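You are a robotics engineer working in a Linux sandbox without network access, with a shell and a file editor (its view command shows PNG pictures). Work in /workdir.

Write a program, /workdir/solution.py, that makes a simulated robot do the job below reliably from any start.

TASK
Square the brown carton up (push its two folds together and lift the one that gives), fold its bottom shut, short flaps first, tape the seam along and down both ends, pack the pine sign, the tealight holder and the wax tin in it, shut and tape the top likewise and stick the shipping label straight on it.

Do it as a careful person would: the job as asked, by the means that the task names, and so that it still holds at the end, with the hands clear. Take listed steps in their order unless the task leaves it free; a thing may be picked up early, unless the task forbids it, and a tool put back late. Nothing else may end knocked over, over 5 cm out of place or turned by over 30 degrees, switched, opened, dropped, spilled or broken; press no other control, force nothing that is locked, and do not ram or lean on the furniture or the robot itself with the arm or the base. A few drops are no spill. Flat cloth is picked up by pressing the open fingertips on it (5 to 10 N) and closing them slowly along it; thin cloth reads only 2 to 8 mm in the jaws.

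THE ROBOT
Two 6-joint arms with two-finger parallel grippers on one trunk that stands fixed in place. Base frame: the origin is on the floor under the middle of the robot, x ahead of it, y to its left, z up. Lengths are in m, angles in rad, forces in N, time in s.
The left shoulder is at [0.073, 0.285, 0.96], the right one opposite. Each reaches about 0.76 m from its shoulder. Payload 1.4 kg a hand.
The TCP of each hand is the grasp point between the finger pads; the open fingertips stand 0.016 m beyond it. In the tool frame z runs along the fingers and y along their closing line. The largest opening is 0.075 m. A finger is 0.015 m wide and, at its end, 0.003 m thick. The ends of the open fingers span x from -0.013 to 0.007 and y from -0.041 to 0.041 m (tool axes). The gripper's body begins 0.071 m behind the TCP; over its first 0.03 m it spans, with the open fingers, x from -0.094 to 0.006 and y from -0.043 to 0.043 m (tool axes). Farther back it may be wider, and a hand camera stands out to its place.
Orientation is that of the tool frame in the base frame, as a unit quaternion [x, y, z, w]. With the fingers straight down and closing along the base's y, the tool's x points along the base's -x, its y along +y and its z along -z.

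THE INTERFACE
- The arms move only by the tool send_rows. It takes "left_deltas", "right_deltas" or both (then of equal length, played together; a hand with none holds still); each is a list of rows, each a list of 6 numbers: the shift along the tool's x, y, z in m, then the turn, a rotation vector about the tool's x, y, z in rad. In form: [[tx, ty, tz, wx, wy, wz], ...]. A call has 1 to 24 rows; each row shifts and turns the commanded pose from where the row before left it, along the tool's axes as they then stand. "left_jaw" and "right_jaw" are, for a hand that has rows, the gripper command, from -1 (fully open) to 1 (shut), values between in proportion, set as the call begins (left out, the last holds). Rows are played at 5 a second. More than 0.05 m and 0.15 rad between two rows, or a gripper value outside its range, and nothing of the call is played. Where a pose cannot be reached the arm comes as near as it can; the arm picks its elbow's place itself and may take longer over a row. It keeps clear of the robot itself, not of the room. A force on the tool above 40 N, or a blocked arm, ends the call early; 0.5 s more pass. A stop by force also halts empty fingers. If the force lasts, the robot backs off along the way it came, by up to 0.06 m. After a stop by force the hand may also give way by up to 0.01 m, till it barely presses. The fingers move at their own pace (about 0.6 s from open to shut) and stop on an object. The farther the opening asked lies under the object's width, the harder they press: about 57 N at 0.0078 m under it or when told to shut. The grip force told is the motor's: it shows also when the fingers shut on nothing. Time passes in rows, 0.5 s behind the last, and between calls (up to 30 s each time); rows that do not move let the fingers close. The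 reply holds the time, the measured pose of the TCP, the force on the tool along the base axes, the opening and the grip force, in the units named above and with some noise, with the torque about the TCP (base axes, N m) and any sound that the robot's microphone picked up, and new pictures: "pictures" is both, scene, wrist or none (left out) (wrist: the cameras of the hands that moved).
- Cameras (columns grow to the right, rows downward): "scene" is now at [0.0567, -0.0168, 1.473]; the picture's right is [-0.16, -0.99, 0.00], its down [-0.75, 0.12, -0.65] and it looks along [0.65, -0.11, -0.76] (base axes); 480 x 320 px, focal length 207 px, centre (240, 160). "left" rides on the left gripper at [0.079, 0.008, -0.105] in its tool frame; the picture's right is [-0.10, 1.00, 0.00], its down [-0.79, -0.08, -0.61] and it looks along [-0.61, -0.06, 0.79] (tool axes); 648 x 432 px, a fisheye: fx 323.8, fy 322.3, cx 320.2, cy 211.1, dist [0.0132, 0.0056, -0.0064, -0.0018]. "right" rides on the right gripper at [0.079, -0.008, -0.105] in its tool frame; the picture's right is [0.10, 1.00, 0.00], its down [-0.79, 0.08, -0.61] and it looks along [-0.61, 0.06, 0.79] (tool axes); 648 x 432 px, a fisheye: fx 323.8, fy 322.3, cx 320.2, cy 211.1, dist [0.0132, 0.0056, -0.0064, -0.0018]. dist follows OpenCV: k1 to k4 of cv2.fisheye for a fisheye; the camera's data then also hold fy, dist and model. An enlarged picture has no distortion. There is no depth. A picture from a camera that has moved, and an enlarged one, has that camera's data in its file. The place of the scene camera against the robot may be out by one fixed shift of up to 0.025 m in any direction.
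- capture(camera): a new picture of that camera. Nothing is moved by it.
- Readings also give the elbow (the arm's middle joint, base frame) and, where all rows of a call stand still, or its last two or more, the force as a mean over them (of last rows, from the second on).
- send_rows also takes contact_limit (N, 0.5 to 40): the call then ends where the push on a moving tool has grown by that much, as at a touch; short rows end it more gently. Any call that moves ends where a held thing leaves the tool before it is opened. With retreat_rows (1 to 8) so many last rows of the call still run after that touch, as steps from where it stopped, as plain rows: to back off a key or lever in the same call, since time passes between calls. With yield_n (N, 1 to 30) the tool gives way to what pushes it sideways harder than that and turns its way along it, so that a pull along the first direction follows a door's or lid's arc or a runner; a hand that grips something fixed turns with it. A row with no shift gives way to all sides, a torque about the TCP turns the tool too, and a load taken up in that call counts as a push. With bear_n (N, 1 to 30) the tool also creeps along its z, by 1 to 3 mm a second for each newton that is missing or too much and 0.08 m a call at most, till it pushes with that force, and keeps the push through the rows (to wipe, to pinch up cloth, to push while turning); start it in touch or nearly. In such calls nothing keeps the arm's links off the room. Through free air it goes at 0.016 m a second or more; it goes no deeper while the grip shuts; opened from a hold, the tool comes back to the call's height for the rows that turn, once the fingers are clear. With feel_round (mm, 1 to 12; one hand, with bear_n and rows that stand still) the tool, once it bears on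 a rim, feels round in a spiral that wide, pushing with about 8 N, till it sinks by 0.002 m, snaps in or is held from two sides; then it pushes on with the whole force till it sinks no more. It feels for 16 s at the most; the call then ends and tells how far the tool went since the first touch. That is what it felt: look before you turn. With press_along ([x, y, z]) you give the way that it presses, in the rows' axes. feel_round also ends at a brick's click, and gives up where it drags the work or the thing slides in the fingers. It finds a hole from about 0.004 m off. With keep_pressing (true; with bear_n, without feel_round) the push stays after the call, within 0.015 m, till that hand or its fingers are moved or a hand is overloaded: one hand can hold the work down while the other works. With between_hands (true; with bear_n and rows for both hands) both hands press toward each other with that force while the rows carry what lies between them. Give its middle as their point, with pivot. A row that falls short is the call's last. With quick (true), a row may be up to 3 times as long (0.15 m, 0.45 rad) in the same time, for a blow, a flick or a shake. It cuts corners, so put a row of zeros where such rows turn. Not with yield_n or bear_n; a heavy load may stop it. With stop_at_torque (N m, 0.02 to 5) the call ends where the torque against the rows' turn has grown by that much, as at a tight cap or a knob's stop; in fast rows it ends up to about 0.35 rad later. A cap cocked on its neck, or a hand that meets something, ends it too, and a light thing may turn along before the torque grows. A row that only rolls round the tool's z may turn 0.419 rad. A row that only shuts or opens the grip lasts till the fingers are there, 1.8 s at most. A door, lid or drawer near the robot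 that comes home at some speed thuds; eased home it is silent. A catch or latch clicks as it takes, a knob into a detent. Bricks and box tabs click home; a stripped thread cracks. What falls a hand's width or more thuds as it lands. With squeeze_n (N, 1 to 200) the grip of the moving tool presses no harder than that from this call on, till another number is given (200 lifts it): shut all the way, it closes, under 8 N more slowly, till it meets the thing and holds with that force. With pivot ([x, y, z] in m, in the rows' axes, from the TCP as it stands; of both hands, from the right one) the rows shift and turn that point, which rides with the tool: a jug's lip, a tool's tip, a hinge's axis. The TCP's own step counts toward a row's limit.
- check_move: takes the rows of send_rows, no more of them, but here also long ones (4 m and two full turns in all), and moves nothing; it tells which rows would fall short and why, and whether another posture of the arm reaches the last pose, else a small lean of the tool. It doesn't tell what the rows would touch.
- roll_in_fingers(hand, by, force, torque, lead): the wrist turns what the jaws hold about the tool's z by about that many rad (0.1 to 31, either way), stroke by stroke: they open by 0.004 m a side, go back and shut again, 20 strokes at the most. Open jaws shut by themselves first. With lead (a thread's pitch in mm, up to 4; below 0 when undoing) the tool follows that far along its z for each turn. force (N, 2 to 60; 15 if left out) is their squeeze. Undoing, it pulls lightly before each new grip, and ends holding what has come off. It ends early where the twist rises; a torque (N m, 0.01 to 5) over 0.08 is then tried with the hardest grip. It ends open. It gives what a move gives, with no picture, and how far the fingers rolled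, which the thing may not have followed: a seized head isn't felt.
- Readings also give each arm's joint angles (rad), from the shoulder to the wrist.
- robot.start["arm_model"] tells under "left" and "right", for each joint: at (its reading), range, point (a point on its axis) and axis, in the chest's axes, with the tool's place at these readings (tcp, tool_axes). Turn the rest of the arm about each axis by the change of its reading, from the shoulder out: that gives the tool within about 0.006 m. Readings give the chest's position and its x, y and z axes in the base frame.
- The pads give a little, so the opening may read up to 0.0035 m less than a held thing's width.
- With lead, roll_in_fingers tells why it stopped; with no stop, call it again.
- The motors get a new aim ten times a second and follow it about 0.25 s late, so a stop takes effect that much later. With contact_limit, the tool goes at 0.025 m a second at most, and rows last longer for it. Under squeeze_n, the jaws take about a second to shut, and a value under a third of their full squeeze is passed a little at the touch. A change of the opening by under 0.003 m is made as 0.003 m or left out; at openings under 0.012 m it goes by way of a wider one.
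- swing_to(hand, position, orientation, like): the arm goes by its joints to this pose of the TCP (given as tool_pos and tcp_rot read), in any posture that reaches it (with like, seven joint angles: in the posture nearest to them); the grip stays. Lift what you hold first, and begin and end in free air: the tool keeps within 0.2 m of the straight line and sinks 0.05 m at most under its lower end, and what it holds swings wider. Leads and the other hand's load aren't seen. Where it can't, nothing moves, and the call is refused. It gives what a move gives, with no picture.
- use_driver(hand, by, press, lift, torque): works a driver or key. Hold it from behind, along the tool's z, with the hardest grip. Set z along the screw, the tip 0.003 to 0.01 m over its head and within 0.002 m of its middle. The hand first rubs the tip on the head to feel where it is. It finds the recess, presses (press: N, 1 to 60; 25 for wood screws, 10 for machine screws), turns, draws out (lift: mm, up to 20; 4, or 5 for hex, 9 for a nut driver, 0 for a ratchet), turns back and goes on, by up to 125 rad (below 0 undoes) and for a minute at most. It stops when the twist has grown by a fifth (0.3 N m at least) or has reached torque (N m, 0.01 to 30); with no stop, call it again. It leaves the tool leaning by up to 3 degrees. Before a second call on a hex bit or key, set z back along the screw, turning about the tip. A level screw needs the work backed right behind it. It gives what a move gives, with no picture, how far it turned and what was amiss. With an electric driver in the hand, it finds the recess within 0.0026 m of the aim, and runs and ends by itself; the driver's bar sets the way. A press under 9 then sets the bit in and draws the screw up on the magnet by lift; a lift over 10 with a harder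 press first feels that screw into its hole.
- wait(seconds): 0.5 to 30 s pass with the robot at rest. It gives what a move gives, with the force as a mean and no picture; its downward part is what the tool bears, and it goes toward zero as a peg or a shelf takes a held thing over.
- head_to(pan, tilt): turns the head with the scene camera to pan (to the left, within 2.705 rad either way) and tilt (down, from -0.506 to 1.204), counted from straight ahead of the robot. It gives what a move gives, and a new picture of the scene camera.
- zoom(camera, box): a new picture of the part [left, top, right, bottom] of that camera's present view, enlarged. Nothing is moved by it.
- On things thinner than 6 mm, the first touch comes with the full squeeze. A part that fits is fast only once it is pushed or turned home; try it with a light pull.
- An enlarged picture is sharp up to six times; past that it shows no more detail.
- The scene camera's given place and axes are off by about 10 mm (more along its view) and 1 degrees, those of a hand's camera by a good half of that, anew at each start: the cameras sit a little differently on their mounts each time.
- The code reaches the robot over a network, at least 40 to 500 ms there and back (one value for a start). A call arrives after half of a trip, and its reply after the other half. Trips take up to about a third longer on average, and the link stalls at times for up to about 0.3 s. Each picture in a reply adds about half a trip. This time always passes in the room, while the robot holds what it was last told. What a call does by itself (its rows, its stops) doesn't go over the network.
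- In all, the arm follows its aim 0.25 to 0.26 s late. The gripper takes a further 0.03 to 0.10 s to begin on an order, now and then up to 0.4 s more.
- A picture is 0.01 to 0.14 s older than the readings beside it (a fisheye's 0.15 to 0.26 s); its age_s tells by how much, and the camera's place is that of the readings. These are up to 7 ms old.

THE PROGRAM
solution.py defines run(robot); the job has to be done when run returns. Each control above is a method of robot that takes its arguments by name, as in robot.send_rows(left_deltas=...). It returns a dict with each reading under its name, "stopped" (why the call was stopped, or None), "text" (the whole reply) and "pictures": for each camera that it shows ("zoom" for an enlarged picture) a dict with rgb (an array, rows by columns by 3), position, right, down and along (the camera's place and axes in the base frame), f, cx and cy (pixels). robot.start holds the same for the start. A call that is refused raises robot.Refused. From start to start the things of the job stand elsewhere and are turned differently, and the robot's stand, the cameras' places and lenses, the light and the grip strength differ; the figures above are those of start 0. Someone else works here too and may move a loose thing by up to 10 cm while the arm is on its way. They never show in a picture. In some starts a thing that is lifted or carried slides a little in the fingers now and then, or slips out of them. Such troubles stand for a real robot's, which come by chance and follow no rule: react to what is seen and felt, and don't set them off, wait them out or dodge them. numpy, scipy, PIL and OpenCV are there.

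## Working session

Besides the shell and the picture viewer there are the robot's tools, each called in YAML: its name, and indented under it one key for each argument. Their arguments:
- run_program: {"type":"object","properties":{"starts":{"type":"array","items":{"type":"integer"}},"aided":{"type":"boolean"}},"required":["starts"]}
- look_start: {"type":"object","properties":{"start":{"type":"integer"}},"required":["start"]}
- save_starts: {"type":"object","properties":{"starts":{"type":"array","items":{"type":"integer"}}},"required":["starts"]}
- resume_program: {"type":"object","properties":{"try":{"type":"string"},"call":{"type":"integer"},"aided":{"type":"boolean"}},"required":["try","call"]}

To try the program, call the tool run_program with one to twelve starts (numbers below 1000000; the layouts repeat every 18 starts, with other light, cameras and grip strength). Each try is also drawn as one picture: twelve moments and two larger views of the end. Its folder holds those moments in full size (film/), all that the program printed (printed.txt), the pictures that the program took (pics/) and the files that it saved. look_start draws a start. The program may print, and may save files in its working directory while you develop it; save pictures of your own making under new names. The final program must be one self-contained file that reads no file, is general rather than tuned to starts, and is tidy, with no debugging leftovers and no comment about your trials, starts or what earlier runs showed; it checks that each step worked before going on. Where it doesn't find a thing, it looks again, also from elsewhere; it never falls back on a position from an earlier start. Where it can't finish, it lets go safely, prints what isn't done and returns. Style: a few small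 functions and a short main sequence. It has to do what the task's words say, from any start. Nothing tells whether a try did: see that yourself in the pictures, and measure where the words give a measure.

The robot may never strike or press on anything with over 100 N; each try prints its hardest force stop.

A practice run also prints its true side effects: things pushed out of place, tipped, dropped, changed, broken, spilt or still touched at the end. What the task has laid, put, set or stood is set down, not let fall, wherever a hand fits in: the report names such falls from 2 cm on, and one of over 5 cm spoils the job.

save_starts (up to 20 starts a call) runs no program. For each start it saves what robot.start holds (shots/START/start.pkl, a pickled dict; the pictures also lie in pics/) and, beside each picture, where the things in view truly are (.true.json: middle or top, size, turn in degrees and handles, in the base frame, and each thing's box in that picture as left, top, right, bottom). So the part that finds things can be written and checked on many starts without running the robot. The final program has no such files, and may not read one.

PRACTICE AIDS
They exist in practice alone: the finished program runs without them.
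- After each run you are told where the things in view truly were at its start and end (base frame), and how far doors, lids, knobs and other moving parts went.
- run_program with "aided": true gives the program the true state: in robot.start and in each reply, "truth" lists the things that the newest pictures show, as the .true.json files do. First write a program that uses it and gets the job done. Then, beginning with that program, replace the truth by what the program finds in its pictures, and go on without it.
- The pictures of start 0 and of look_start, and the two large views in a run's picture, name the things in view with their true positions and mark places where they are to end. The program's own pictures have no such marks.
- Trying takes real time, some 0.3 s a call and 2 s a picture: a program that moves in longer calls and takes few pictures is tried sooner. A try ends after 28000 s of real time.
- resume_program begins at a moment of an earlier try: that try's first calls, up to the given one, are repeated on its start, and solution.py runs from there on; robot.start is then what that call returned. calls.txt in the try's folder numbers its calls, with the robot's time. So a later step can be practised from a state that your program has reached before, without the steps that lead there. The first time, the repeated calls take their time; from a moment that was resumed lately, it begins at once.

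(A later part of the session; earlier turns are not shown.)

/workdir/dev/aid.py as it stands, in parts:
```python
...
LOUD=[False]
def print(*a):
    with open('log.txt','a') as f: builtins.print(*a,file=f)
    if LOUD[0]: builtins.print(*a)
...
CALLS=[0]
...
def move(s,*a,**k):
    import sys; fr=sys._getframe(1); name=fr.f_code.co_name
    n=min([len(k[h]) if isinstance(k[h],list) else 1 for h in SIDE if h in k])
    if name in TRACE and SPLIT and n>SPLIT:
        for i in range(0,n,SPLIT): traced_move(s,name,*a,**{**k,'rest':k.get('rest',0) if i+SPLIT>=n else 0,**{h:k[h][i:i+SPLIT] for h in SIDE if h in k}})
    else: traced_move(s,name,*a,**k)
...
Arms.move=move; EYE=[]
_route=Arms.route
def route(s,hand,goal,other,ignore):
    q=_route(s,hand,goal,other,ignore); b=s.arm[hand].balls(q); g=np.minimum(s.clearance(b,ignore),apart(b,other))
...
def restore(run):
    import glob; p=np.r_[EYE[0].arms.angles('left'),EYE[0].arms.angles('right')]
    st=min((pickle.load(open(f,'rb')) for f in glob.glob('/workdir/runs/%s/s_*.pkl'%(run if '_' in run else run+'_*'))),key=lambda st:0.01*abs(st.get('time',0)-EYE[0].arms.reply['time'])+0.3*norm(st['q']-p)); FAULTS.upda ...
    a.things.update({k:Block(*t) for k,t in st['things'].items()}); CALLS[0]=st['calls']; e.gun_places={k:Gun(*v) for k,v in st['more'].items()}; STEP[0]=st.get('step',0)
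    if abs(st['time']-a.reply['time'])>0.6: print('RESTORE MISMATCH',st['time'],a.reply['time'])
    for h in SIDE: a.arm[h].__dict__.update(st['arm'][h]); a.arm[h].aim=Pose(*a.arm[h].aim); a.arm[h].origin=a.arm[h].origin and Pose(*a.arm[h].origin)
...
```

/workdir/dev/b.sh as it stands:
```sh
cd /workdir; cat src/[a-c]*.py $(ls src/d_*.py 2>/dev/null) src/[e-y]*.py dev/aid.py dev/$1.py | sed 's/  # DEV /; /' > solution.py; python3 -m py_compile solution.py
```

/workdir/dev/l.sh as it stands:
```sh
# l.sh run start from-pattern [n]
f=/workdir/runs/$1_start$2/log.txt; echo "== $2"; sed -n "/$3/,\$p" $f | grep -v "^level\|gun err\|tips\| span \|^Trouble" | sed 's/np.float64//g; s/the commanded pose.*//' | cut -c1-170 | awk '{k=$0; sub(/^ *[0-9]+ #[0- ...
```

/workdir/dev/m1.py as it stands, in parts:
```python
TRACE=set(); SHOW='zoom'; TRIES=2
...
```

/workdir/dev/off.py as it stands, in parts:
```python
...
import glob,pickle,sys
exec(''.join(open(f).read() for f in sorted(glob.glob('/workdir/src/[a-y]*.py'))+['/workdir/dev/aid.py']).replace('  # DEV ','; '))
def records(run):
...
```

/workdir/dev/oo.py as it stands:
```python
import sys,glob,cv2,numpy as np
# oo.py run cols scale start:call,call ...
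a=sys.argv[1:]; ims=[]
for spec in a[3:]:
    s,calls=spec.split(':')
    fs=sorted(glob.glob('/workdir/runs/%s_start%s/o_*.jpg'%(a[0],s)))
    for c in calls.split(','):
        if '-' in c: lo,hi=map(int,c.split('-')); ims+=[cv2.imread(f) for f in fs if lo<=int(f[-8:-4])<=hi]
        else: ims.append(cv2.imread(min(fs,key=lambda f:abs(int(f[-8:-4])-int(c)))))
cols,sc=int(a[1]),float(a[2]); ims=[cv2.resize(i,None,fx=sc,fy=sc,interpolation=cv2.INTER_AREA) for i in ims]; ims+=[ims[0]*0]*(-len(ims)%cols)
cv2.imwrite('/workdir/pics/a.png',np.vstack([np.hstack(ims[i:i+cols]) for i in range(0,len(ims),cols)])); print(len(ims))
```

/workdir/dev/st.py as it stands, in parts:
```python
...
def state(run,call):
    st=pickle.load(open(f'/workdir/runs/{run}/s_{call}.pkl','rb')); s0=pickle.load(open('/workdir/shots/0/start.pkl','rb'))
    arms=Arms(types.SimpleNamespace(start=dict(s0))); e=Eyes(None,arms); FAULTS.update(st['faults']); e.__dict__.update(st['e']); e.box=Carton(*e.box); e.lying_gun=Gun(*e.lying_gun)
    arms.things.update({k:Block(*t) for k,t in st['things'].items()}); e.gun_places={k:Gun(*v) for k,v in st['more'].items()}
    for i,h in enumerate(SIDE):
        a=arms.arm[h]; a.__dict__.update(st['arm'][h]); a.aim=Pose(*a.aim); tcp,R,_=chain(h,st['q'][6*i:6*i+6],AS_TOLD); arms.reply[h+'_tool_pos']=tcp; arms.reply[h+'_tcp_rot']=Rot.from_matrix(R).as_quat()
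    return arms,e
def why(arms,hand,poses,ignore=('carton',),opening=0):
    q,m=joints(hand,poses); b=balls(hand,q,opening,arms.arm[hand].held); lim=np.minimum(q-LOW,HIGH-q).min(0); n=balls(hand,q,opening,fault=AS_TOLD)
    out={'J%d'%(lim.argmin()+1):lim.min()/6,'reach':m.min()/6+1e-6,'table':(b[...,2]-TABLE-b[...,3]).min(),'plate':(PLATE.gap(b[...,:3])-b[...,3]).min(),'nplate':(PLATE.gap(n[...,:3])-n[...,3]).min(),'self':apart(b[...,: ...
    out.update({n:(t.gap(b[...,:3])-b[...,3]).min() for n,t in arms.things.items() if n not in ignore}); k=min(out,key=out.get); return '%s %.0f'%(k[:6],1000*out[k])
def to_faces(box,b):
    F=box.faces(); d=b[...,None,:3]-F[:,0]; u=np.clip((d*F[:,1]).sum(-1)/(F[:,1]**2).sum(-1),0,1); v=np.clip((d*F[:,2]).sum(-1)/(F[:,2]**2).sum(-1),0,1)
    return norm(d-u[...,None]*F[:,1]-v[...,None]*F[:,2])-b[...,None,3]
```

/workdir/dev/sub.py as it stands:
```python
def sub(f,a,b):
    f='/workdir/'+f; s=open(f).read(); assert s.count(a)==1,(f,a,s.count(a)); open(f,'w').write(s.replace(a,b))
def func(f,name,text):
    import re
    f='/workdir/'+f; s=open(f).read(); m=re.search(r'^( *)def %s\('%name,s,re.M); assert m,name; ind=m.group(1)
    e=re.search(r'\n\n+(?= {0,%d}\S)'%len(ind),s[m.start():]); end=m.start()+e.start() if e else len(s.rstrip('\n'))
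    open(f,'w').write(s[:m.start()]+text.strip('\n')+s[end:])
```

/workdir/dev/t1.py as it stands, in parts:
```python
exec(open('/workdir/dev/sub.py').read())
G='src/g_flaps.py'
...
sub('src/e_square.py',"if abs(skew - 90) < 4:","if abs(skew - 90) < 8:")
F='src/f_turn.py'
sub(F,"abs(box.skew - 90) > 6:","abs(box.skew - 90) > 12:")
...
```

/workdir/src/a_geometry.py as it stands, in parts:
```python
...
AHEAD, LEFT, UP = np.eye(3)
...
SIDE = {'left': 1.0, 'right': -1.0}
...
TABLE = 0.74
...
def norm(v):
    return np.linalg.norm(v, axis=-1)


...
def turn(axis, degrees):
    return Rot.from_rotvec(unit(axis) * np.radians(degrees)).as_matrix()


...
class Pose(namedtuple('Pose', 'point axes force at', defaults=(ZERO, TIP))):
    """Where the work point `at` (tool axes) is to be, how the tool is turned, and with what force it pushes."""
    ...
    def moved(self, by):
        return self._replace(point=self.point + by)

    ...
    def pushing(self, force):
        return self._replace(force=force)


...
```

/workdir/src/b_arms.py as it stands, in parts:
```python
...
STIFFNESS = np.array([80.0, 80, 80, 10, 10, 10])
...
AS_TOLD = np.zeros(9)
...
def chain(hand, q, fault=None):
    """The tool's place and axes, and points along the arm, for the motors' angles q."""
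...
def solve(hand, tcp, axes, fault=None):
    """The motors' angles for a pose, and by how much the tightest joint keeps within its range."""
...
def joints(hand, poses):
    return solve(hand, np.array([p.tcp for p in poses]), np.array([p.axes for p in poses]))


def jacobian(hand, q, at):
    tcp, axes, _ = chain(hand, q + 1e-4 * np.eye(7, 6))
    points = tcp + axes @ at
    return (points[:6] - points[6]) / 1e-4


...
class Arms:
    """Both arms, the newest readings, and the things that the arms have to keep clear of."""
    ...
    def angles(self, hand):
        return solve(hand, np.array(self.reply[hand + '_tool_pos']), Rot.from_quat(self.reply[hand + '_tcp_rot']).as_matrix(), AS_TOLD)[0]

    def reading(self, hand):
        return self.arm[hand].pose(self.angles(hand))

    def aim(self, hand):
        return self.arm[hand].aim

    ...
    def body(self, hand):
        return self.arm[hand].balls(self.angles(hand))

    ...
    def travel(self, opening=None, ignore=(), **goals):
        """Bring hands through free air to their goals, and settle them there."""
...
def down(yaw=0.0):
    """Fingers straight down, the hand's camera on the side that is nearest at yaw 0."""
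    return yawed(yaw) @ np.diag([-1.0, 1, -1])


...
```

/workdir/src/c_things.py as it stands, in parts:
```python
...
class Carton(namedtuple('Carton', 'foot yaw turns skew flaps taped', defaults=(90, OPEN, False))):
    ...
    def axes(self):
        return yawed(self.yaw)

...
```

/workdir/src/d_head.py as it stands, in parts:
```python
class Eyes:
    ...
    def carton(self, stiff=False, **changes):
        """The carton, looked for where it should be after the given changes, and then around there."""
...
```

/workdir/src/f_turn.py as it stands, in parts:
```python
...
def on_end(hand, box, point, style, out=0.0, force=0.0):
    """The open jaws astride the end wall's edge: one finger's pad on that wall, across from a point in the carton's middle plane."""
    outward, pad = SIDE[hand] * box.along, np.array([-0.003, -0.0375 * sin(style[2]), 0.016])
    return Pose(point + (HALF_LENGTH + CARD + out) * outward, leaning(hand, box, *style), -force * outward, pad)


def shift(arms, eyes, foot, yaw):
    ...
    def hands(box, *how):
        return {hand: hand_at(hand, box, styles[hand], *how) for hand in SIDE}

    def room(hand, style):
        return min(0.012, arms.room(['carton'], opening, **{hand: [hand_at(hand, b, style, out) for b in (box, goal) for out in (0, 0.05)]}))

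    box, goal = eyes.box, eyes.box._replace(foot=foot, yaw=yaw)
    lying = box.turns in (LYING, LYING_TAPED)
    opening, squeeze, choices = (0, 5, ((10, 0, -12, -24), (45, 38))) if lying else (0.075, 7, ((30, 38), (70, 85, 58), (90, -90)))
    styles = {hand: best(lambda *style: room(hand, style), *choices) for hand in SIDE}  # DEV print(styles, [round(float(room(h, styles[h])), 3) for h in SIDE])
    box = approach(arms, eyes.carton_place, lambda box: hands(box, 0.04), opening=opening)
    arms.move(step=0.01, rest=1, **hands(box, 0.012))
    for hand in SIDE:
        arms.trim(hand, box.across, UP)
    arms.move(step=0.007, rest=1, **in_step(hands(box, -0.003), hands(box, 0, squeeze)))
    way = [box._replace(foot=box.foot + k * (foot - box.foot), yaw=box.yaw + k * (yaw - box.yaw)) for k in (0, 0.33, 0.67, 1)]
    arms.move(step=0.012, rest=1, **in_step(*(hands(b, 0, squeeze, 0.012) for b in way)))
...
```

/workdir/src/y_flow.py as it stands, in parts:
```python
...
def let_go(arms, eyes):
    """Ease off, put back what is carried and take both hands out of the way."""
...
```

View /workdir/pics/a.png

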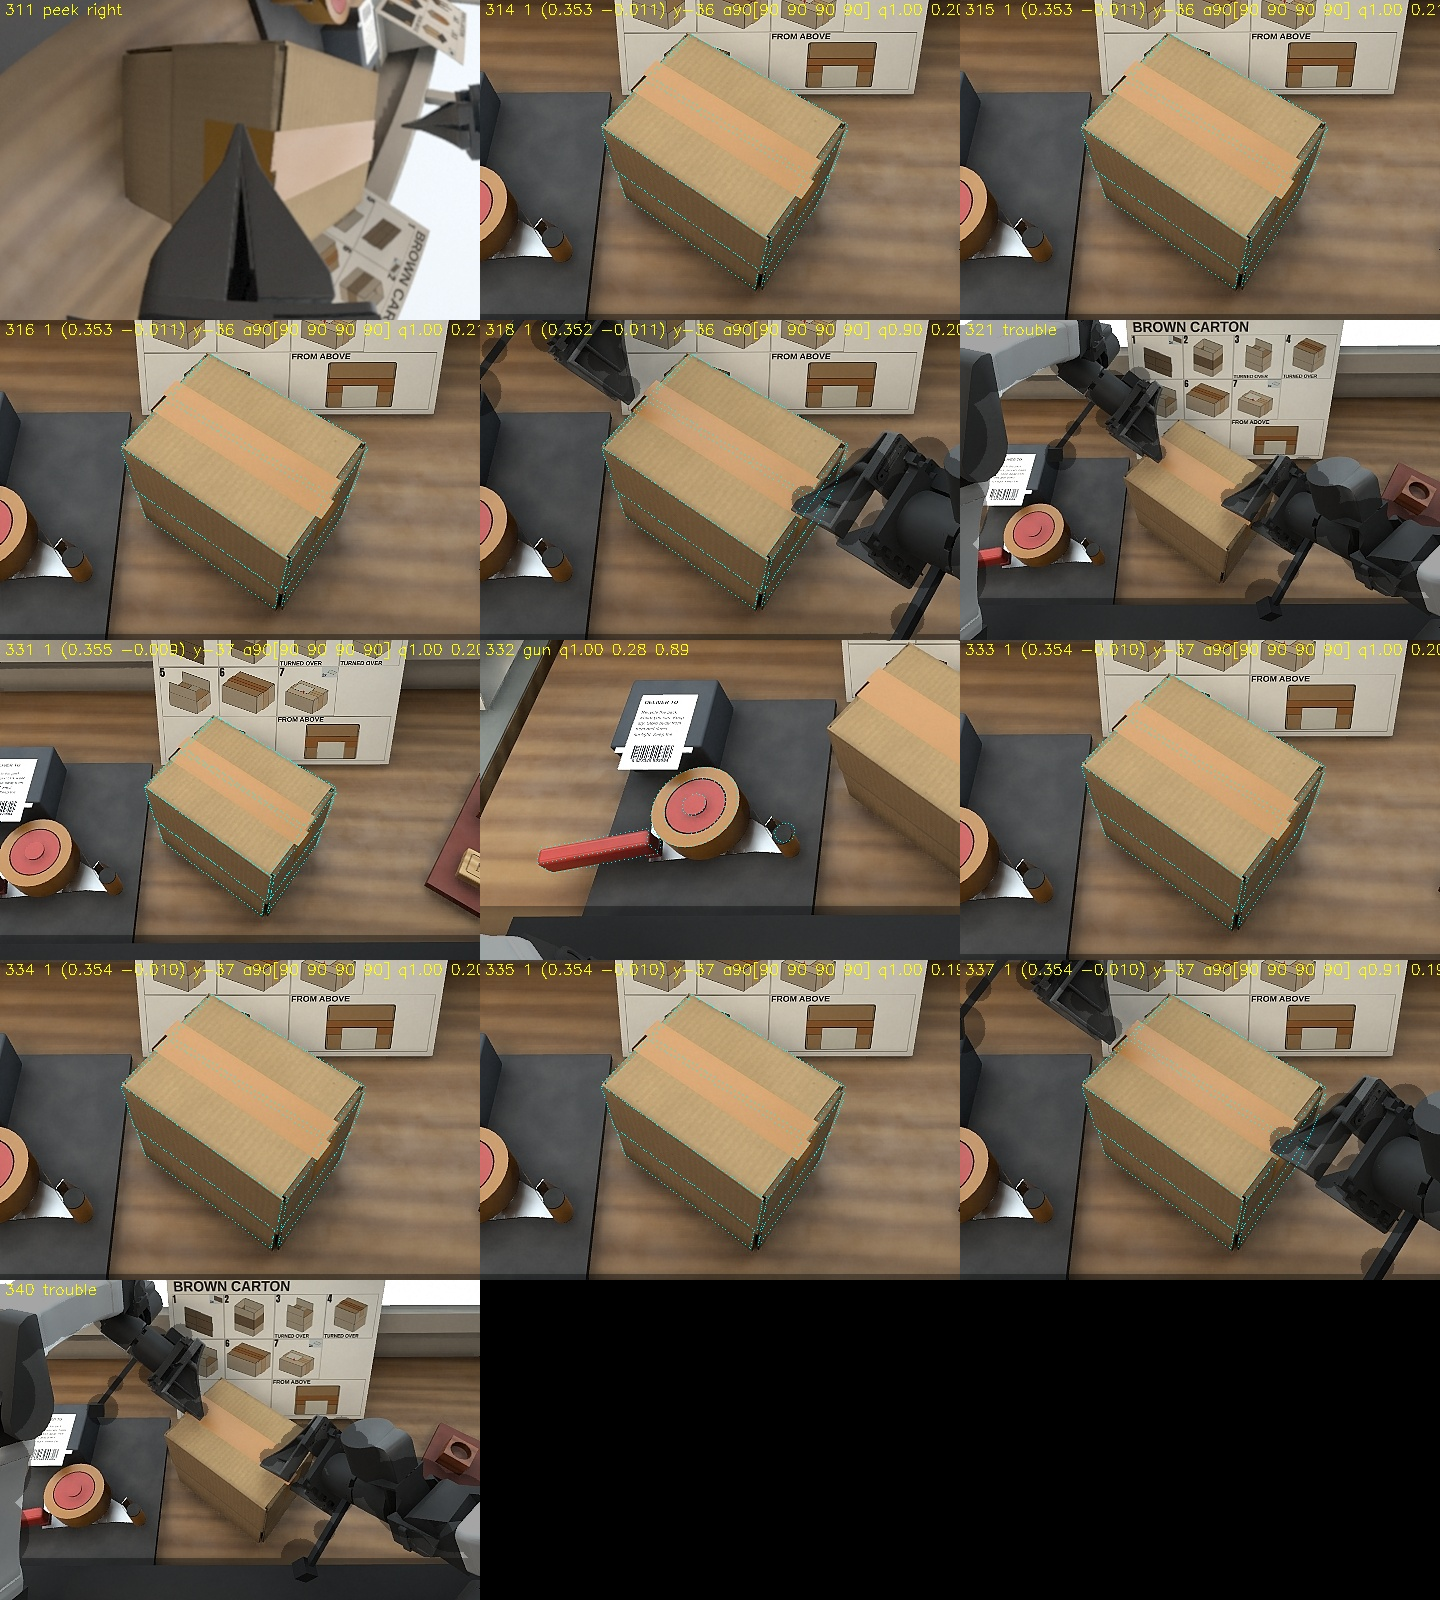

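```bash
cd /workdir && cat dev/st.py; grep -n "#319\|#320\|#338\|#339" runs/168_start14/log.txt | cut -c1-400; ls runs/168_start14/s_3*; cat runs/168_start14/printed.txt | cut -c1-600 | tail -8; cat src/a_geometry.py
```

```text
exec(open('/workdir/dev/off.py').read())
import types
def state(run,call):
    st=pickle.load(open(f'/workdir/runs/{run}/s_{call}.pkl','rb')); s0=pickle.load(open('/workdir/shots/0/start.pkl','rb'))
    arms=Arms(types.SimpleNamespace(start=dict(s0))); e=Eyes(None,arms); FAULTS.update(st['faults']); e.__dict__.update(st['e']); e.box=Carton(*e.box); e.lying_gun=Gun(*e.lying_gun)
    arms.things.update({k:Block(*t) for k,t in st['things'].items()}); e.gun_places={k:Gun(*v) for k,v in st['more'].items()}
    for i,h in enumerate(SIDE):
        a=arms.arm[h]; a.__dict__.update(st['arm'][h]); a.aim=Pose(*a.aim); tcp,R,_=chain(h,st['q'][6*i:6*i+6],AS_TOLD); arms.reply[h+'_tool_pos']=tcp; arms.reply[h+'_tcp_rot']=Rot.from_matrix(R).as_quat()
    return arms,e
def why(arms,hand,poses,ignore=('carton',),opening=0):
    q,m=joints(hand,poses); b=balls(hand,q,opening,arms.arm[hand].held); lim=np.minimum(q-LOW,HIGH-q).min(0); n=balls(hand,q,opening,fault=AS_TOLD)
    out={'J%d'%(lim.argmin()+1):lim.min()/6,'reach':m.min()/6+1e-6,'table':(b[...,2]-TABLE-b[...,3]).min(),'plate':(PLATE.gap(b[...,:3])-b[...,3]).min(),'nplate':(PLATE.gap(n[...,:3])-n[...,3]).min(),'self':apart(b[...,:2,:],b[...,11:,:]).min()}
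    out.update({n:(t.gap(b[...,:3])-b[...,3]).min() for n,t in arms.things.items() if n not in ignore}); k=min(out,key=out.get); return '%s %.0f'%(k[:6],1000*out[k])
def to_faces(box,b):
    F=box.faces(); d=b[...,None,:3]-F[:,0]; u=np.clip((d*F[:,1]).sum(-1)/(F[:,1]**2).sum(-1),0,1); v=np.clip((d*F[:,2]).sum(-1)/(F[:,2]**2).sum(-1),0,1)
    return norm(d-u[...,None]*F[:,1]-v[...,None]*F[:,2])-b[...,None,3]
77:#320 T turn_to>lay_down>slide>shift>play: the arm was stopped: stopped in row 7 (right hand): the arm was blocked (hand on something outside); the comma
84:#339 T turn_to>lay_down>slide>shift>play: the arm was stopped: stopped in row 7 (right hand): the arm was blocked (hand on something outside); the comma
runs/168_start14/s_313.pkl
runs/168_start14/s_314.pkl
runs/168_start14/s_315.pkl
runs/168_start14/s_320.pkl
runs/168_start14/s_321.pkl
runs/168_start14/s_333.pkl
runs/168_start14/s_334.pkl
runs/168_start14/s_339.pkl
#320 T turn_to>lay_down>slide>shift>play: the arm was stopped: stopped in row 7 (right hand): the arm was blocked (hand on something outside); the comma
#339 T turn_to>lay_down>slide>shift>play: the arm was stopped: stopped in row 7 (right hand): the arm was blocked (hand on something outside); the comma
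FAILED step 7 #340
"""Square up a flat carton, close and tape its bottom, pack it, close and tape its top, and label it."""
import contextlib
import functools
import itertools
import re
from collections import namedtuple

import cv2
import numpy as np
from scipy.optimize import least_squares
from scipy.spatial.transform import Rotation as Rot

# ---------------------------------------------------------------- geometry

AHEAD, LEFT, UP = np.eye(3)
ZERO = np.zeros(3)
SIDE = {'left': 1.0, 'right': -1.0}
OTHER = {'left': 'right', 'right': 'left'}
TABLE = 0.74
BOARD = TABLE + 0.015
TIP = np.array([-0.003, 0.0, 0.016])


class Trouble(Exception):
    """A step did not go as planned."""


def expect(holds, what):
    if not holds:
        raise Trouble(what)


def norm(v):
    return np.linalg.norm(v, axis=-1)


def unit(v):
    return np.asarray(v, float) / norm(v)[..., None]


def cos(degrees):
    return np.cos(np.radians(degrees))


def sin(degrees):
    return np.sin(np.radians(degrees))


def wrap(degrees, period=360):
    return (degrees + period / 2) % period - period / 2


def turn(axis, degrees):
    return Rot.from_rotvec(unit(axis) * np.radians(degrees)).as_matrix()


def yawed(degrees):
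    c, s = cos(degrees), sin(degrees)
    return np.array([[c, -s, 0], [s, c, 0], [0, 0, 1]])


def yaw_of(v):
    return np.degrees(np.arctan2(v[1], v[0]))


def frame(z, x):
    """Axes with the given z, and with x as near to the given x as can be."""
    z = unit(z)
    x = unit(x - z * (x @ z))
    return np.column_stack([x, np.cross(z, x), z])


def on_table(point):
    return np.array([point[0], point[1], TABLE])


class Pose(namedtuple('Pose', 'point axes force at', defaults=(ZERO, TIP))):
    """Where the work point `at` (tool axes) is to be, how the tool is turned, and with what force it pushes."""

    @property
    def tcp(self):
        return self.point - self.axes @ self.at

    def moved(self, by):
        return self._replace(point=self.point + by)

    def back(self, by):
        return self.moved(-by * self.axes[:, 2])

    def pushing(self, force):
        return self._replace(force=force)


class Block(namedtuple('Block', 'middle axes half')):
    """A thing's bounding box."""

    def corners(self, margin=0.0):
        return self.middle + list(itertools.product((-1, 1), repeat=3)) * (self.half + margin) @ self.axes.T

    def gap(self, points):
        out = np.abs((points - self.middle) @ self.axes) - self.half
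        return norm(np.maximum(out, 0)) + np.minimum(out.max(-1), 0)
```

```bash
cd /workdir && cat > /tmp/a.py <<'E'
exec(open('/workdir/dev/st.py').read())
for c in (320,339):
    arms,eyes=state('168_start14',c); box=eyes.box
    for h,style in (('left',(38,70,-90)),('right',(38,70,90))):
        p=on_end(h,box,box.middle+0.022*UP,style,0,7); q,m=joints(h,[p]); 
        tq=jacobian(h,q[0],p.at)@p.force
        print(h,'want q',q[0].round(2),m.round(2),'is',arms.angles(h).round(2),'bend',(tq/STIFFNESS).round(2))
        tcp,R=arms.reading(h)
        print('  pad',((tcp+R@p.at-box.middle)@box.axes*1000).round(),'upper',((tcp+R@(p.at*[1,-1,1])-box.middle)@box.axes*1000).round(),'F',np.round(np.degrees(Rot.from_matrix(R@p.axes.T).as_rotvec())))
        b=arms.body(h); d=to_faces(box,b).min(-1); print('  nearest balls',np.argsort(d)[:4],(1000*np.sort(d)[:4]).round(), why(arms,h,[p],opening=0.075))
E
python3 /tmp/a.py
```

```text
left want q [-0.29  0.69  1.36  1.16 -0.97  0.62] [0.37] is [-0.28  0.71  1.31  1.21 -0.99  0.64] bend [-0.04  0.    0.01  0.05 -0.1  -0.02]
  pad [ -1. 110.  23.] upper [-21.  65.  79.] F [ 0.  1. -0.]
  nearest balls [31 29 30 28] [-2. 26. 30. 51.] J4 62
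right want q [ 0.72 -0.56  2.82 -0.15 -0.04  1.23] [0.23] is [ 0.72 -0.56  2.8  -0.14 -0.05  1.24] bend [ 0.   -0.01 -0.03 -0.13  0.02  0.02]
  pad [  -0. -110.   22.] upper [-20. -62.  77.] F [-1.  1. -0.]
  nearest balls [30 26 31 25] [-7. 21. 28. 46.] J3 39
left want q [-0.29  0.73  1.3   1.22 -0.97  0.66] [0.32] is [-0.28  0.74  1.25  1.26 -0.98  0.66] bend [-0.04  0.    0.01  0.05 -0.09 -0.02]
  pad [  1. 110.  24.] upper [-18.  65.  80.] F [0. 1. 0.]
  nearest balls [31 29 30 28] [-2. 26. 31. 52.] J4 53
right want q [ 0.75 -0.55  2.82 -0.15 -0.09  1.27] [0.24] is [ 0.75 -0.54  2.78 -0.12 -0.1   1.27] bend [ 0.   -0.01 -0.03 -0.13  0.02  0.02]
  pad [  -0. -110.   22.] upper [-20. -62.  76.] F [-1.  1. -0.]
  nearest balls [30 26 31 25] [-7. 21. 27. 46.] J3 39
```

```bash
cd /workdir && cat > dev/m3.py <<'E'
TRIES=2; TRACE=set(); SHOW=None; FORCES=False; SPLIT=0; LOCAL=True; LOUD=[1]
def defl(arms,h):
    p,R=arms.arm[h].command; q0=solve(h,p,R,AS_TOLD)[0]; tcp,A,_=chain(h,arms.angles(h),AS_TOLD)
    return '%s d%.0f r%.3f q%s'%(h[0],1000*norm(p-tcp),Rot.from_matrix(R.T@A).magnitude(),(q0-arms.angles(h)).round(3))
def main(arms,eyes):
    restore('168')
    box=eyes.carton(); styles={'left': (38, 70, -90), 'right': (38, 70, 90)}
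    def hands(out=0.0,force=0.0): return {h:on_end(h,box,box.middle+0.022*UP,styles[h],out,force) for h in SIDE}
    arms.travel(opening=0.075,**hands(0.04)); arms.move(step=0.01,rest=1,**hands(0.012)); arms.move(step=0.007,**hands(-0.003))
    try:
        for f in (4,5,5.5,6,6.5,7,7.5,8,9):
            arms.move(rest=3,**hands(0,f)); print(f,defl(arms,'left'),defl(arms,'right'))
    except Trouble as e: print(arms.reply['stopped'])
    let_go(arms,eyes)
    for axes,name in ((down(0),'down'),(turn(AHEAD,40)@down(0),'side'),(turn(LEFT,-45)@down(0),'ahead')):
        p=Pose(np.array([0.36,-0.2,TABLE]),axes)
        arms.travel(opening=0,right=p.moved(0.03*UP)); arms.move(step=0.006,right=p)
        try:
            for f in (6,8,10,12,14,16,19,22,25,28,31,34):
                arms.move(rest=3,right=p.pushing(-f*UP)); last=(f,defl(arms,'right'))
                if f==6: print(name,*last)
        except Trouble as e: print(arms.reply['stopped'][:80])
        print(name,*last)
        let_go(arms,eyes)
E
sh dev/b.sh m3
```

```text
(no output)
```

resume_program:
  try: "168_start14"
  call: 315
  aided: true

```text
start 14: the program ran to its end; ended at 748 s after 57 calls; force stops 1, the hardest at 40 N; side effects: none; picture: runs/169_start14/film.png
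truly, at the start (base frame, m): pine sign middle [0.267, -0.421, 0.764], turned 57.0 degrees; brown carton inside top [0.285, -0.005, 0.818], turned -90.0 degrees; tealight holder middle [0.394, -0.45, 0.775], turned 51.0 degrees; wax tin middle [0.337, -0.53, 0.769], turned 55.0 degrees; shipping label middle [0.405, 0.357, 0.83], turned -90.0 degrees; brown carton left bottom flap middle [0.245, 0.025, 0.748], turned to 0.0 degrees (shut 90.0, open 0.0); brown carton left wall middle [0.33, 0.025, 0.748], turned to 2.0 degrees (shut 90.0, open 0.0); brown carton front bottom flap middle [0.241, -0.005, 0.742], turned to 0.0 degrees (shut 90.0, open 0.0); brown carton left top flap middle [0.415, 0.025, 0.748], turned to 0.0 degrees (shut 90.0, open 0.0); brown carton front top flap middle [0.419, -0.005, 0.742], turned to 0.0 degrees (shut 90.0, open 0.0); brown carton right bottom flap middle [0.245, -0.185, 0.744], turned to -0.0 degrees (shut 90.0, open 0.0); brown carton back bottom flap middle [0.241, -0.155, 0.751], turned to 0.0 degrees (shut 90.0, open 0.0); red tape gun middle [0.333, 0.217, 0.784], turned 0.0 degrees; brown carton back wall middle [0.33, -0.155, 0.751], turned to 178.0 degrees (shut 90.0, open 0.0); red work board middle [0.324, -0.462, 0.747], turned 55.0 degrees; brown carton back top flap middle [0.419, -0.155, 0.751], turned to 0.0 degrees (shut 90.0, open 0.0)
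truly, at the end (base frame, m): brown carton middle [0.291, 0.033, 0.866], turned -128.0 degrees; pine sign middle [0.267, -0.421, 0.764], turned 57.0 degrees; brown carton inside top [0.351, -0.014, 0.911], turned -128.0 degrees; tealight holder middle [0.394, -0.45, 0.775], turned 51.0 degrees; wax tin middle [0.337, -0.53, 0.769], turned 55.0 degrees; shipping label middle [0.405, 0.357, 0.83], turned -90.0 degrees; brown carton right top flap middle [0.287, -0.096, 0.782], turned to 0.0 degrees (shut 90.0, open 0.0); brown carton right wall middle [0.287, -0.096, 0.866], turned to 92.2 degrees (shut 90.0, open 0.0); brown carton back top flap middle [0.415, -0.057, 0.778], turned to -0.1 degrees (shut 90.0, open 0.0); brown carton back wall middle [0.415, -0.057, 0.866], turned to 87.8 degrees (shut 90.0, open 0.0); brown carton right bottom flap middle [0.309, -0.065, 0.908], turned to 98.0 degrees (shut 90.0, open 0.0); brown carton back bottom flap middle [0.385, -0.033, 0.917], turned to 90.1 degrees (shut 90.0, open 0.0); brown carton front top flap middle [0.291, 0.033, 0.778], turned to 0.8 degrees (shut 90.0, open 0.0); red work board middle [0.324, -0.462, 0.747], turned 55.0 degrees; brown carton front bottom flap middle [0.321, 0.01, 0.917], turned to 90.5 degrees (shut 90.0, open 0.0); red tape gun middle [0.291, 0.329, 0.784], turned -79.0 degrees
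truly, parts that move: brown carton left bottom flap turns from 90 (shut) to 0 (open) degrees: 0 at the start, -43.7 to 165.2 on the way, 91.7 at the end; brown carton left wall turns from 90 (shut) to 0 (open) degrees: 2 at the start, 2 to 135 on the way, 92.2 at the end; brown carton front bottom flap turns from 90 (shut) to 0 (open) degrees: 0 at the start, -3.2 to 90.5 on the way, 90.5 at the end; brown carton left top flap turns from 90 (shut) to 0 (open) degrees: 0 at the start, 0 to 0 on the way, 0 at the end; brown carton front top flap turns from 90 (shut) to 0 (open) degrees: 0 at the start, -0.9 to 5.5 on the way, 0.8 at the end; brown carton right bottom flap turns from 90 (shut) to 0 (open) degrees: -0 at the start, -44.4 to 172 on the way, 98 at the end; brown carton back bottom flap turns from 90 (shut) to 0 (open) degrees: 0 at the start, -8.3 to 90.4 on the way, 90.1 at the end; brown carton back wall turns from 90 (shut) to 0 (open) degrees: 178 at the start, 45 to 178 on the way, 87.8 at the end
RESTORE MISMATCH 631.2 632.7
 633 #314 BOX 1 (0.353 -0.011) y-36 a90[90 90 90 90] ?
4 l d18 r0.072 q[-0.019  0.007 -0.015  0.035 -0.063 -0.008] r d20 r0.087 q[ 0.002 -0.023  0.006 -0.066  0.024  0.011]
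5 l d22 r0.090 q[-0.023  0.007 -0.012  0.042 -0.077 -0.01 ] r d27 r0.107 q[ 0.003 -0.024 -0.    -0.078  0.026  0.015]
5.5 l d24 r0.096 q[-0.026  0.006 -0.004  0.032 -0.082 -0.02 ] r d29 r0.120 q[ 0.    -0.025  0.001 -0.091  0.028  0.016]
6 l d26 r0.104 q[-0.029  0.007 -0.004  0.038 -0.088 -0.017] r d33 r0.130 q[-0.    -0.024 -0.002 -0.098  0.032  0.017]
6.5 l d27 r0.110 q[-0.03   0.006  0.005  0.029 -0.094 -0.024] r d36 r0.142 q[ 0.    -0.025 -0.004 -0.108  0.033  0.018]
7 l d29 r0.117 q[-0.033  0.005  0.008  0.031 -0.099 -0.026] r d39 r0.151 q[ 0.001 -0.025 -0.008 -0.113  0.033  0.022]
stopped in row 4 (right hand): the arm was blocked (hand on something outside); the commanded pose is now the measured one
 652 #324 > let_go
down 6 r d20 r0.020 q[ 0.002  0.044  0.03  -0.058 -0.01   0.01 ]
down 34 r d51 r0.054 q[ 0.001  0.118  0.067 -0.155 -0.044  0.009]
 690 #345 > let_go
side 6 r d21 r0.058 q[ 0.004  0.043  0.013 -0.068 -0.047 -0.023]
side 34 r d87 r0.375 q[ 0.007  0.113  0.039 -0.188 -0.356 -0.093]
 727 #363 > let_go
#369 TROUBLE the arm was stopped: stopped in row 5 (right hand): the force on the tool passed its limit at 40 N (the readings are from after the stop); the commanded pose is now the measured one
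```

```bash
cd /workdir && grep -h "blocked" runs/*/log.txt runs/*/printed.txt 2>/dev/null | sed 's/the commanded.*//; s/; the comma.*//' | cut -c1-170 | sed 's/^ *[0-9]* *#[0-9]* //; s/^#[0-9]* //; s/row [0-9]*/row N/' | sort | uniq -c | sort -rn | head -30; grep -l blocked runs/*/log.txt | tr '\n' ' '
```

```text
      4 Trouble easing the short bottom flaps: the arm was stopped: stopped in row N (left hand): the arm was blocked (arm near the other arm); 
      4 T turn_to>lay_down>slide>shift>play: the arm was stopped: stopped in row N (right hand): the arm was blocked (hand on something outside)
      4 T seal>fold_long_flaps>play: the arm was stopped: stopped in row N (right hand): the arm was blocked; 
      4 T ease_bottom>ease_short_flaps>approach>travel: the arm was stopped: stopped in row N (left hand): the arm was blocked (arm near the other arm)
      4 T ease_bottom>ease_short_flaps: the arm was stopped: stopped in row N (left hand): the arm was blocked (arm near the other arm)
      4 STOP stopped in row N (right hand): the arm was blocked (hand on something outside); 
      2 stopped in row N (right hand): the arm was blocked (hand on something outside); 
      2 Trouble turning the carton upright: the arm was stopped: stopped in row N (right hand): the arm was blocked (hand on something outside); 
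      2 Trouble shutting and taping the top: the arm was stopped: stopped in row N (right hand): the arm was blocked; 
      2 Trouble shutting and taping the bottom: the arm was stopped: stopped in row N (right hand): the arm was blocked; 
      2 T seal>fold_long_flaps>tow>approach>travel>play: the arm was stopped: stopped in row N (right hand): the arm was blocked; 
      2 T seal>fold_long_flaps>fold>play: the arm was stopped: stopped in row N (right hand): the arm was blocked; 
      1 TEXT ['stops so far: 4', 'stopped in row N (right hand): the arm was blocked (hand on something outside); 
      1 TEXT ['stops so far: 3', 'stopped in row N (right hand): the arm was blocked (hand on something outside); 
      1 TEXT ['stops so far: 2', 'stopped in row N (right hand): the arm was blocked (hand on something outside); 
      1 TEXT ['stops so far: 1', 'stopped in row N (right hand): the arm was blocked (hand on something outside); 
      1 TEXT ['stops so far: 1', 'stopped in row N (left hand): the arm was blocked; 
      1 STOP stopped in row N (right hand): the arm was blocked; 
      1 STOP stopped in row N (right hand): the arm was blocked (hand on something outside)
      1 STOP stopped in row N (left hand): the arm was blocked; 
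      1 20 5 2 19.8 [-0.4, 1.2, -1.6] [2.8, 2.0, -0.5] [0.405, 0.2462, 0.7565] [0.3626, -0.102, 0.7784] stopped in row N (left hand): the arm was blocked (hand on something outs
      1 20 20 2 64.6 [0.0, 1.0, -0.4] [0.3, -1.7, 0.5] [0.4395, 0.237, 0.7638] [0.3165, -0.0954, 0.7581] stopped in row N (left hand): the arm was blocked (hand on something out
runs/129_start2/log.txt runs/133_start11/log.txt runs/133_start7/log.txt runs/141_start4/log.txt runs/141_start9/log.txt runs/147_start3/log.txt runs/147_start4/log.txt runs/168_start14/log.txt runs/169_start14/log.txt 
```

```bash
cd /workdir && python3 - <<'E'
exec(open('/workdir/dev/sub.py').read())
sub('src/f_turn.py','(0.075, 7, ((30, 38)','(0.075, 5.5, ((30, 38)')
sub('dev/aid.py','''_route=Arms.route
''','''_play=Arms.play
def play(s,aims,jaws):
    import sys; n=_play(s,aims,jaws)
    for h in aims[0]:
        p,R=s.arm[h].command; tcp,A,_=chain(h,s.angles(h),AS_TOLD)
        if norm(p-tcp)>0.032:
            with open('defl.txt','a') as f: builtins.print(CALLS[0],sys._getframe(4).f_code.co_name,h,'%.0f %.2f %.1f %.1f'%(1000*norm(p-tcp),Rot.from_matrix(R.T@A).magnitude(),norm(s.aim(h).force),norm(s.reply[h+'_force'])),file=f)
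    return n
Arms.play=play
_route=Arms.route
''')
E
sh dev/l.sh 168 11 "STEP 9" 40; python3 dev/oo.py 168 5 0.65 11:385-440
```

```text
== 11
 685 #358 STEP 9 packing the pine sign
 685 #358 > pick_good
 700 #367 > stow_good
 700 #368 BOX 3 (0.384 -0.083) y0 a90[  5 -14 -25 -25] TRUE 3 (0.384 -0.079) y-0 a89[  1  -1 -25 -26]
 705 #370 BOX 3 (0.384 -0.083) y0 a90[  5 -14 -25 -25] TRUE 3 (0.384 -0.079) y-0 a89[  1  -1 -26 -26]
 713 #373 set (-2 0 -4)
 726 #377 STEP 10 packing the tealight holder
 726 #377 > pick_good
#403 T pack>pick_good>approach: it does not stay in its place
 792 #404 > let_go
     #405 REACH left [0.222 0.506 1.035] [0.9 0.1 1.4 1.6 0.  0. ] [-0.04]
 799 #412 BOX 3 (0.384 -0.083) y0 a90[  6  -4 -24 -24] ?
 799 #413 > pick_good
#439 T pack>pick_good>approach: it does not stay in its place
FAILED step 10 #440
25
```

View /workdir/pics/a.png

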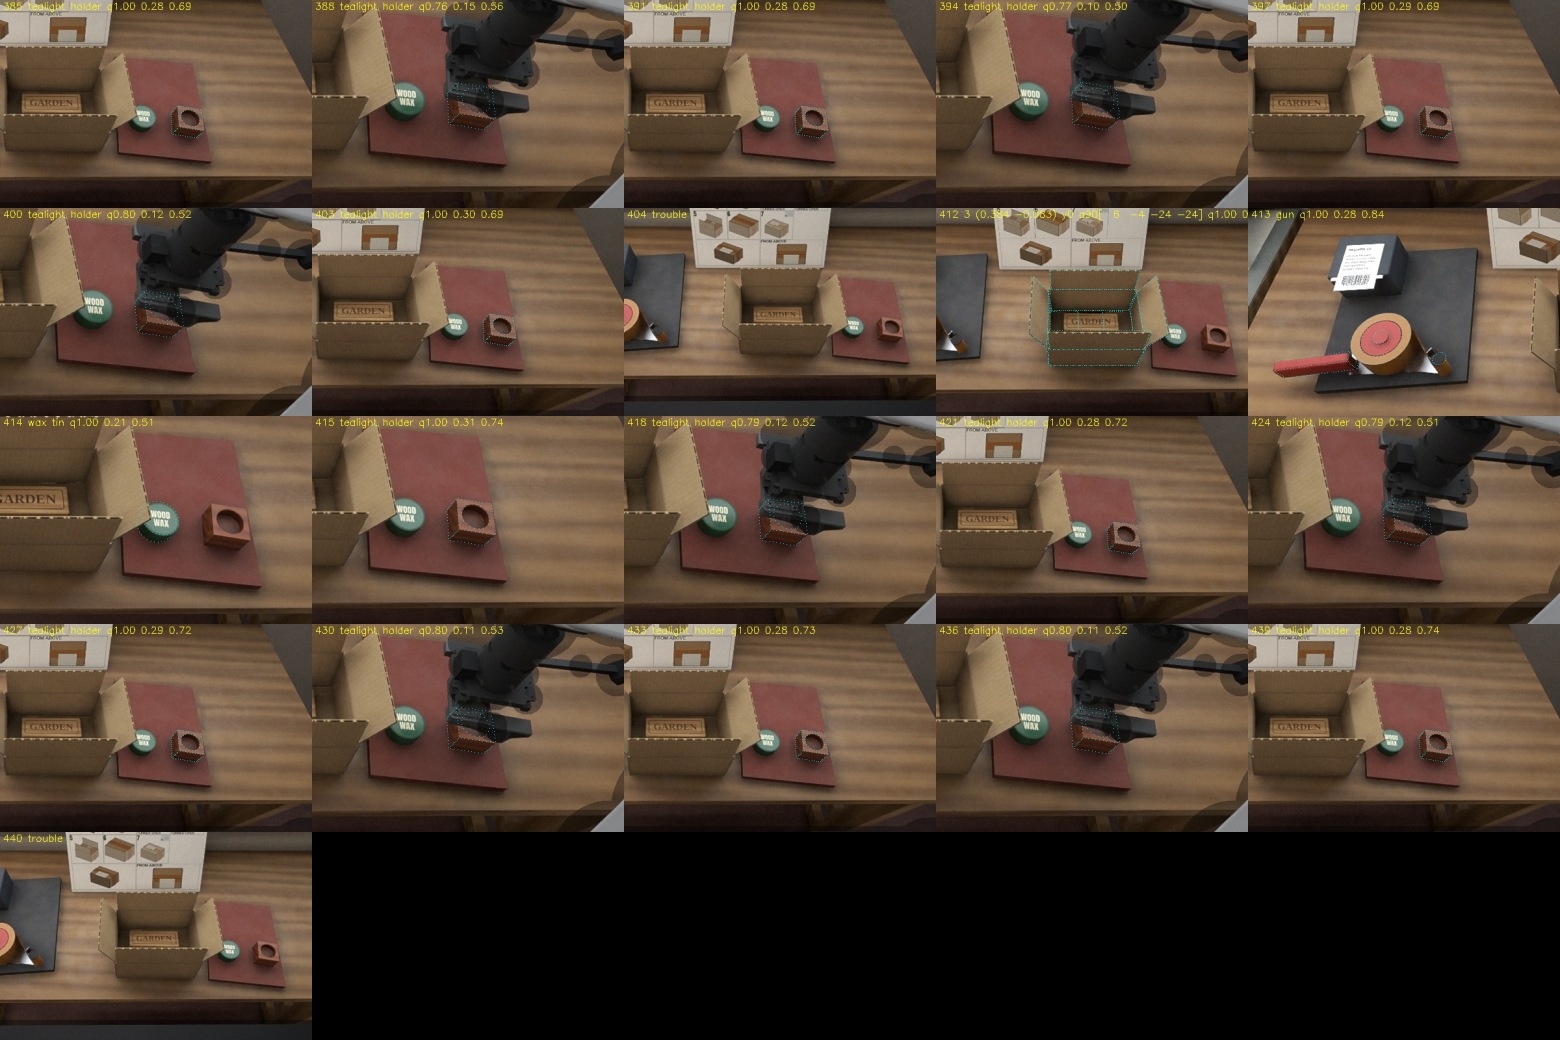

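```bash
cd /workdir && sh dev/l.sh 168 13 "STEP 9" 40; python3 dev/oo.py 168 4 0.8 13:372-405
```

```text
== 13
 724 #379 STEP 9 packing the pine sign
 724 #379 > pick_good
#386 T pack>pick_good: the pine sign is not between the fingers
 733 #387 > let_go
 742 #395 BOX 3 (0.395 -0.079) y-0 a90[  6  -5 -24 -24] ?
 742 #396 > pick_good
#403 T pack>pick_good: the pine sign is not between the fingers
FAILED step 9 #404
12
```

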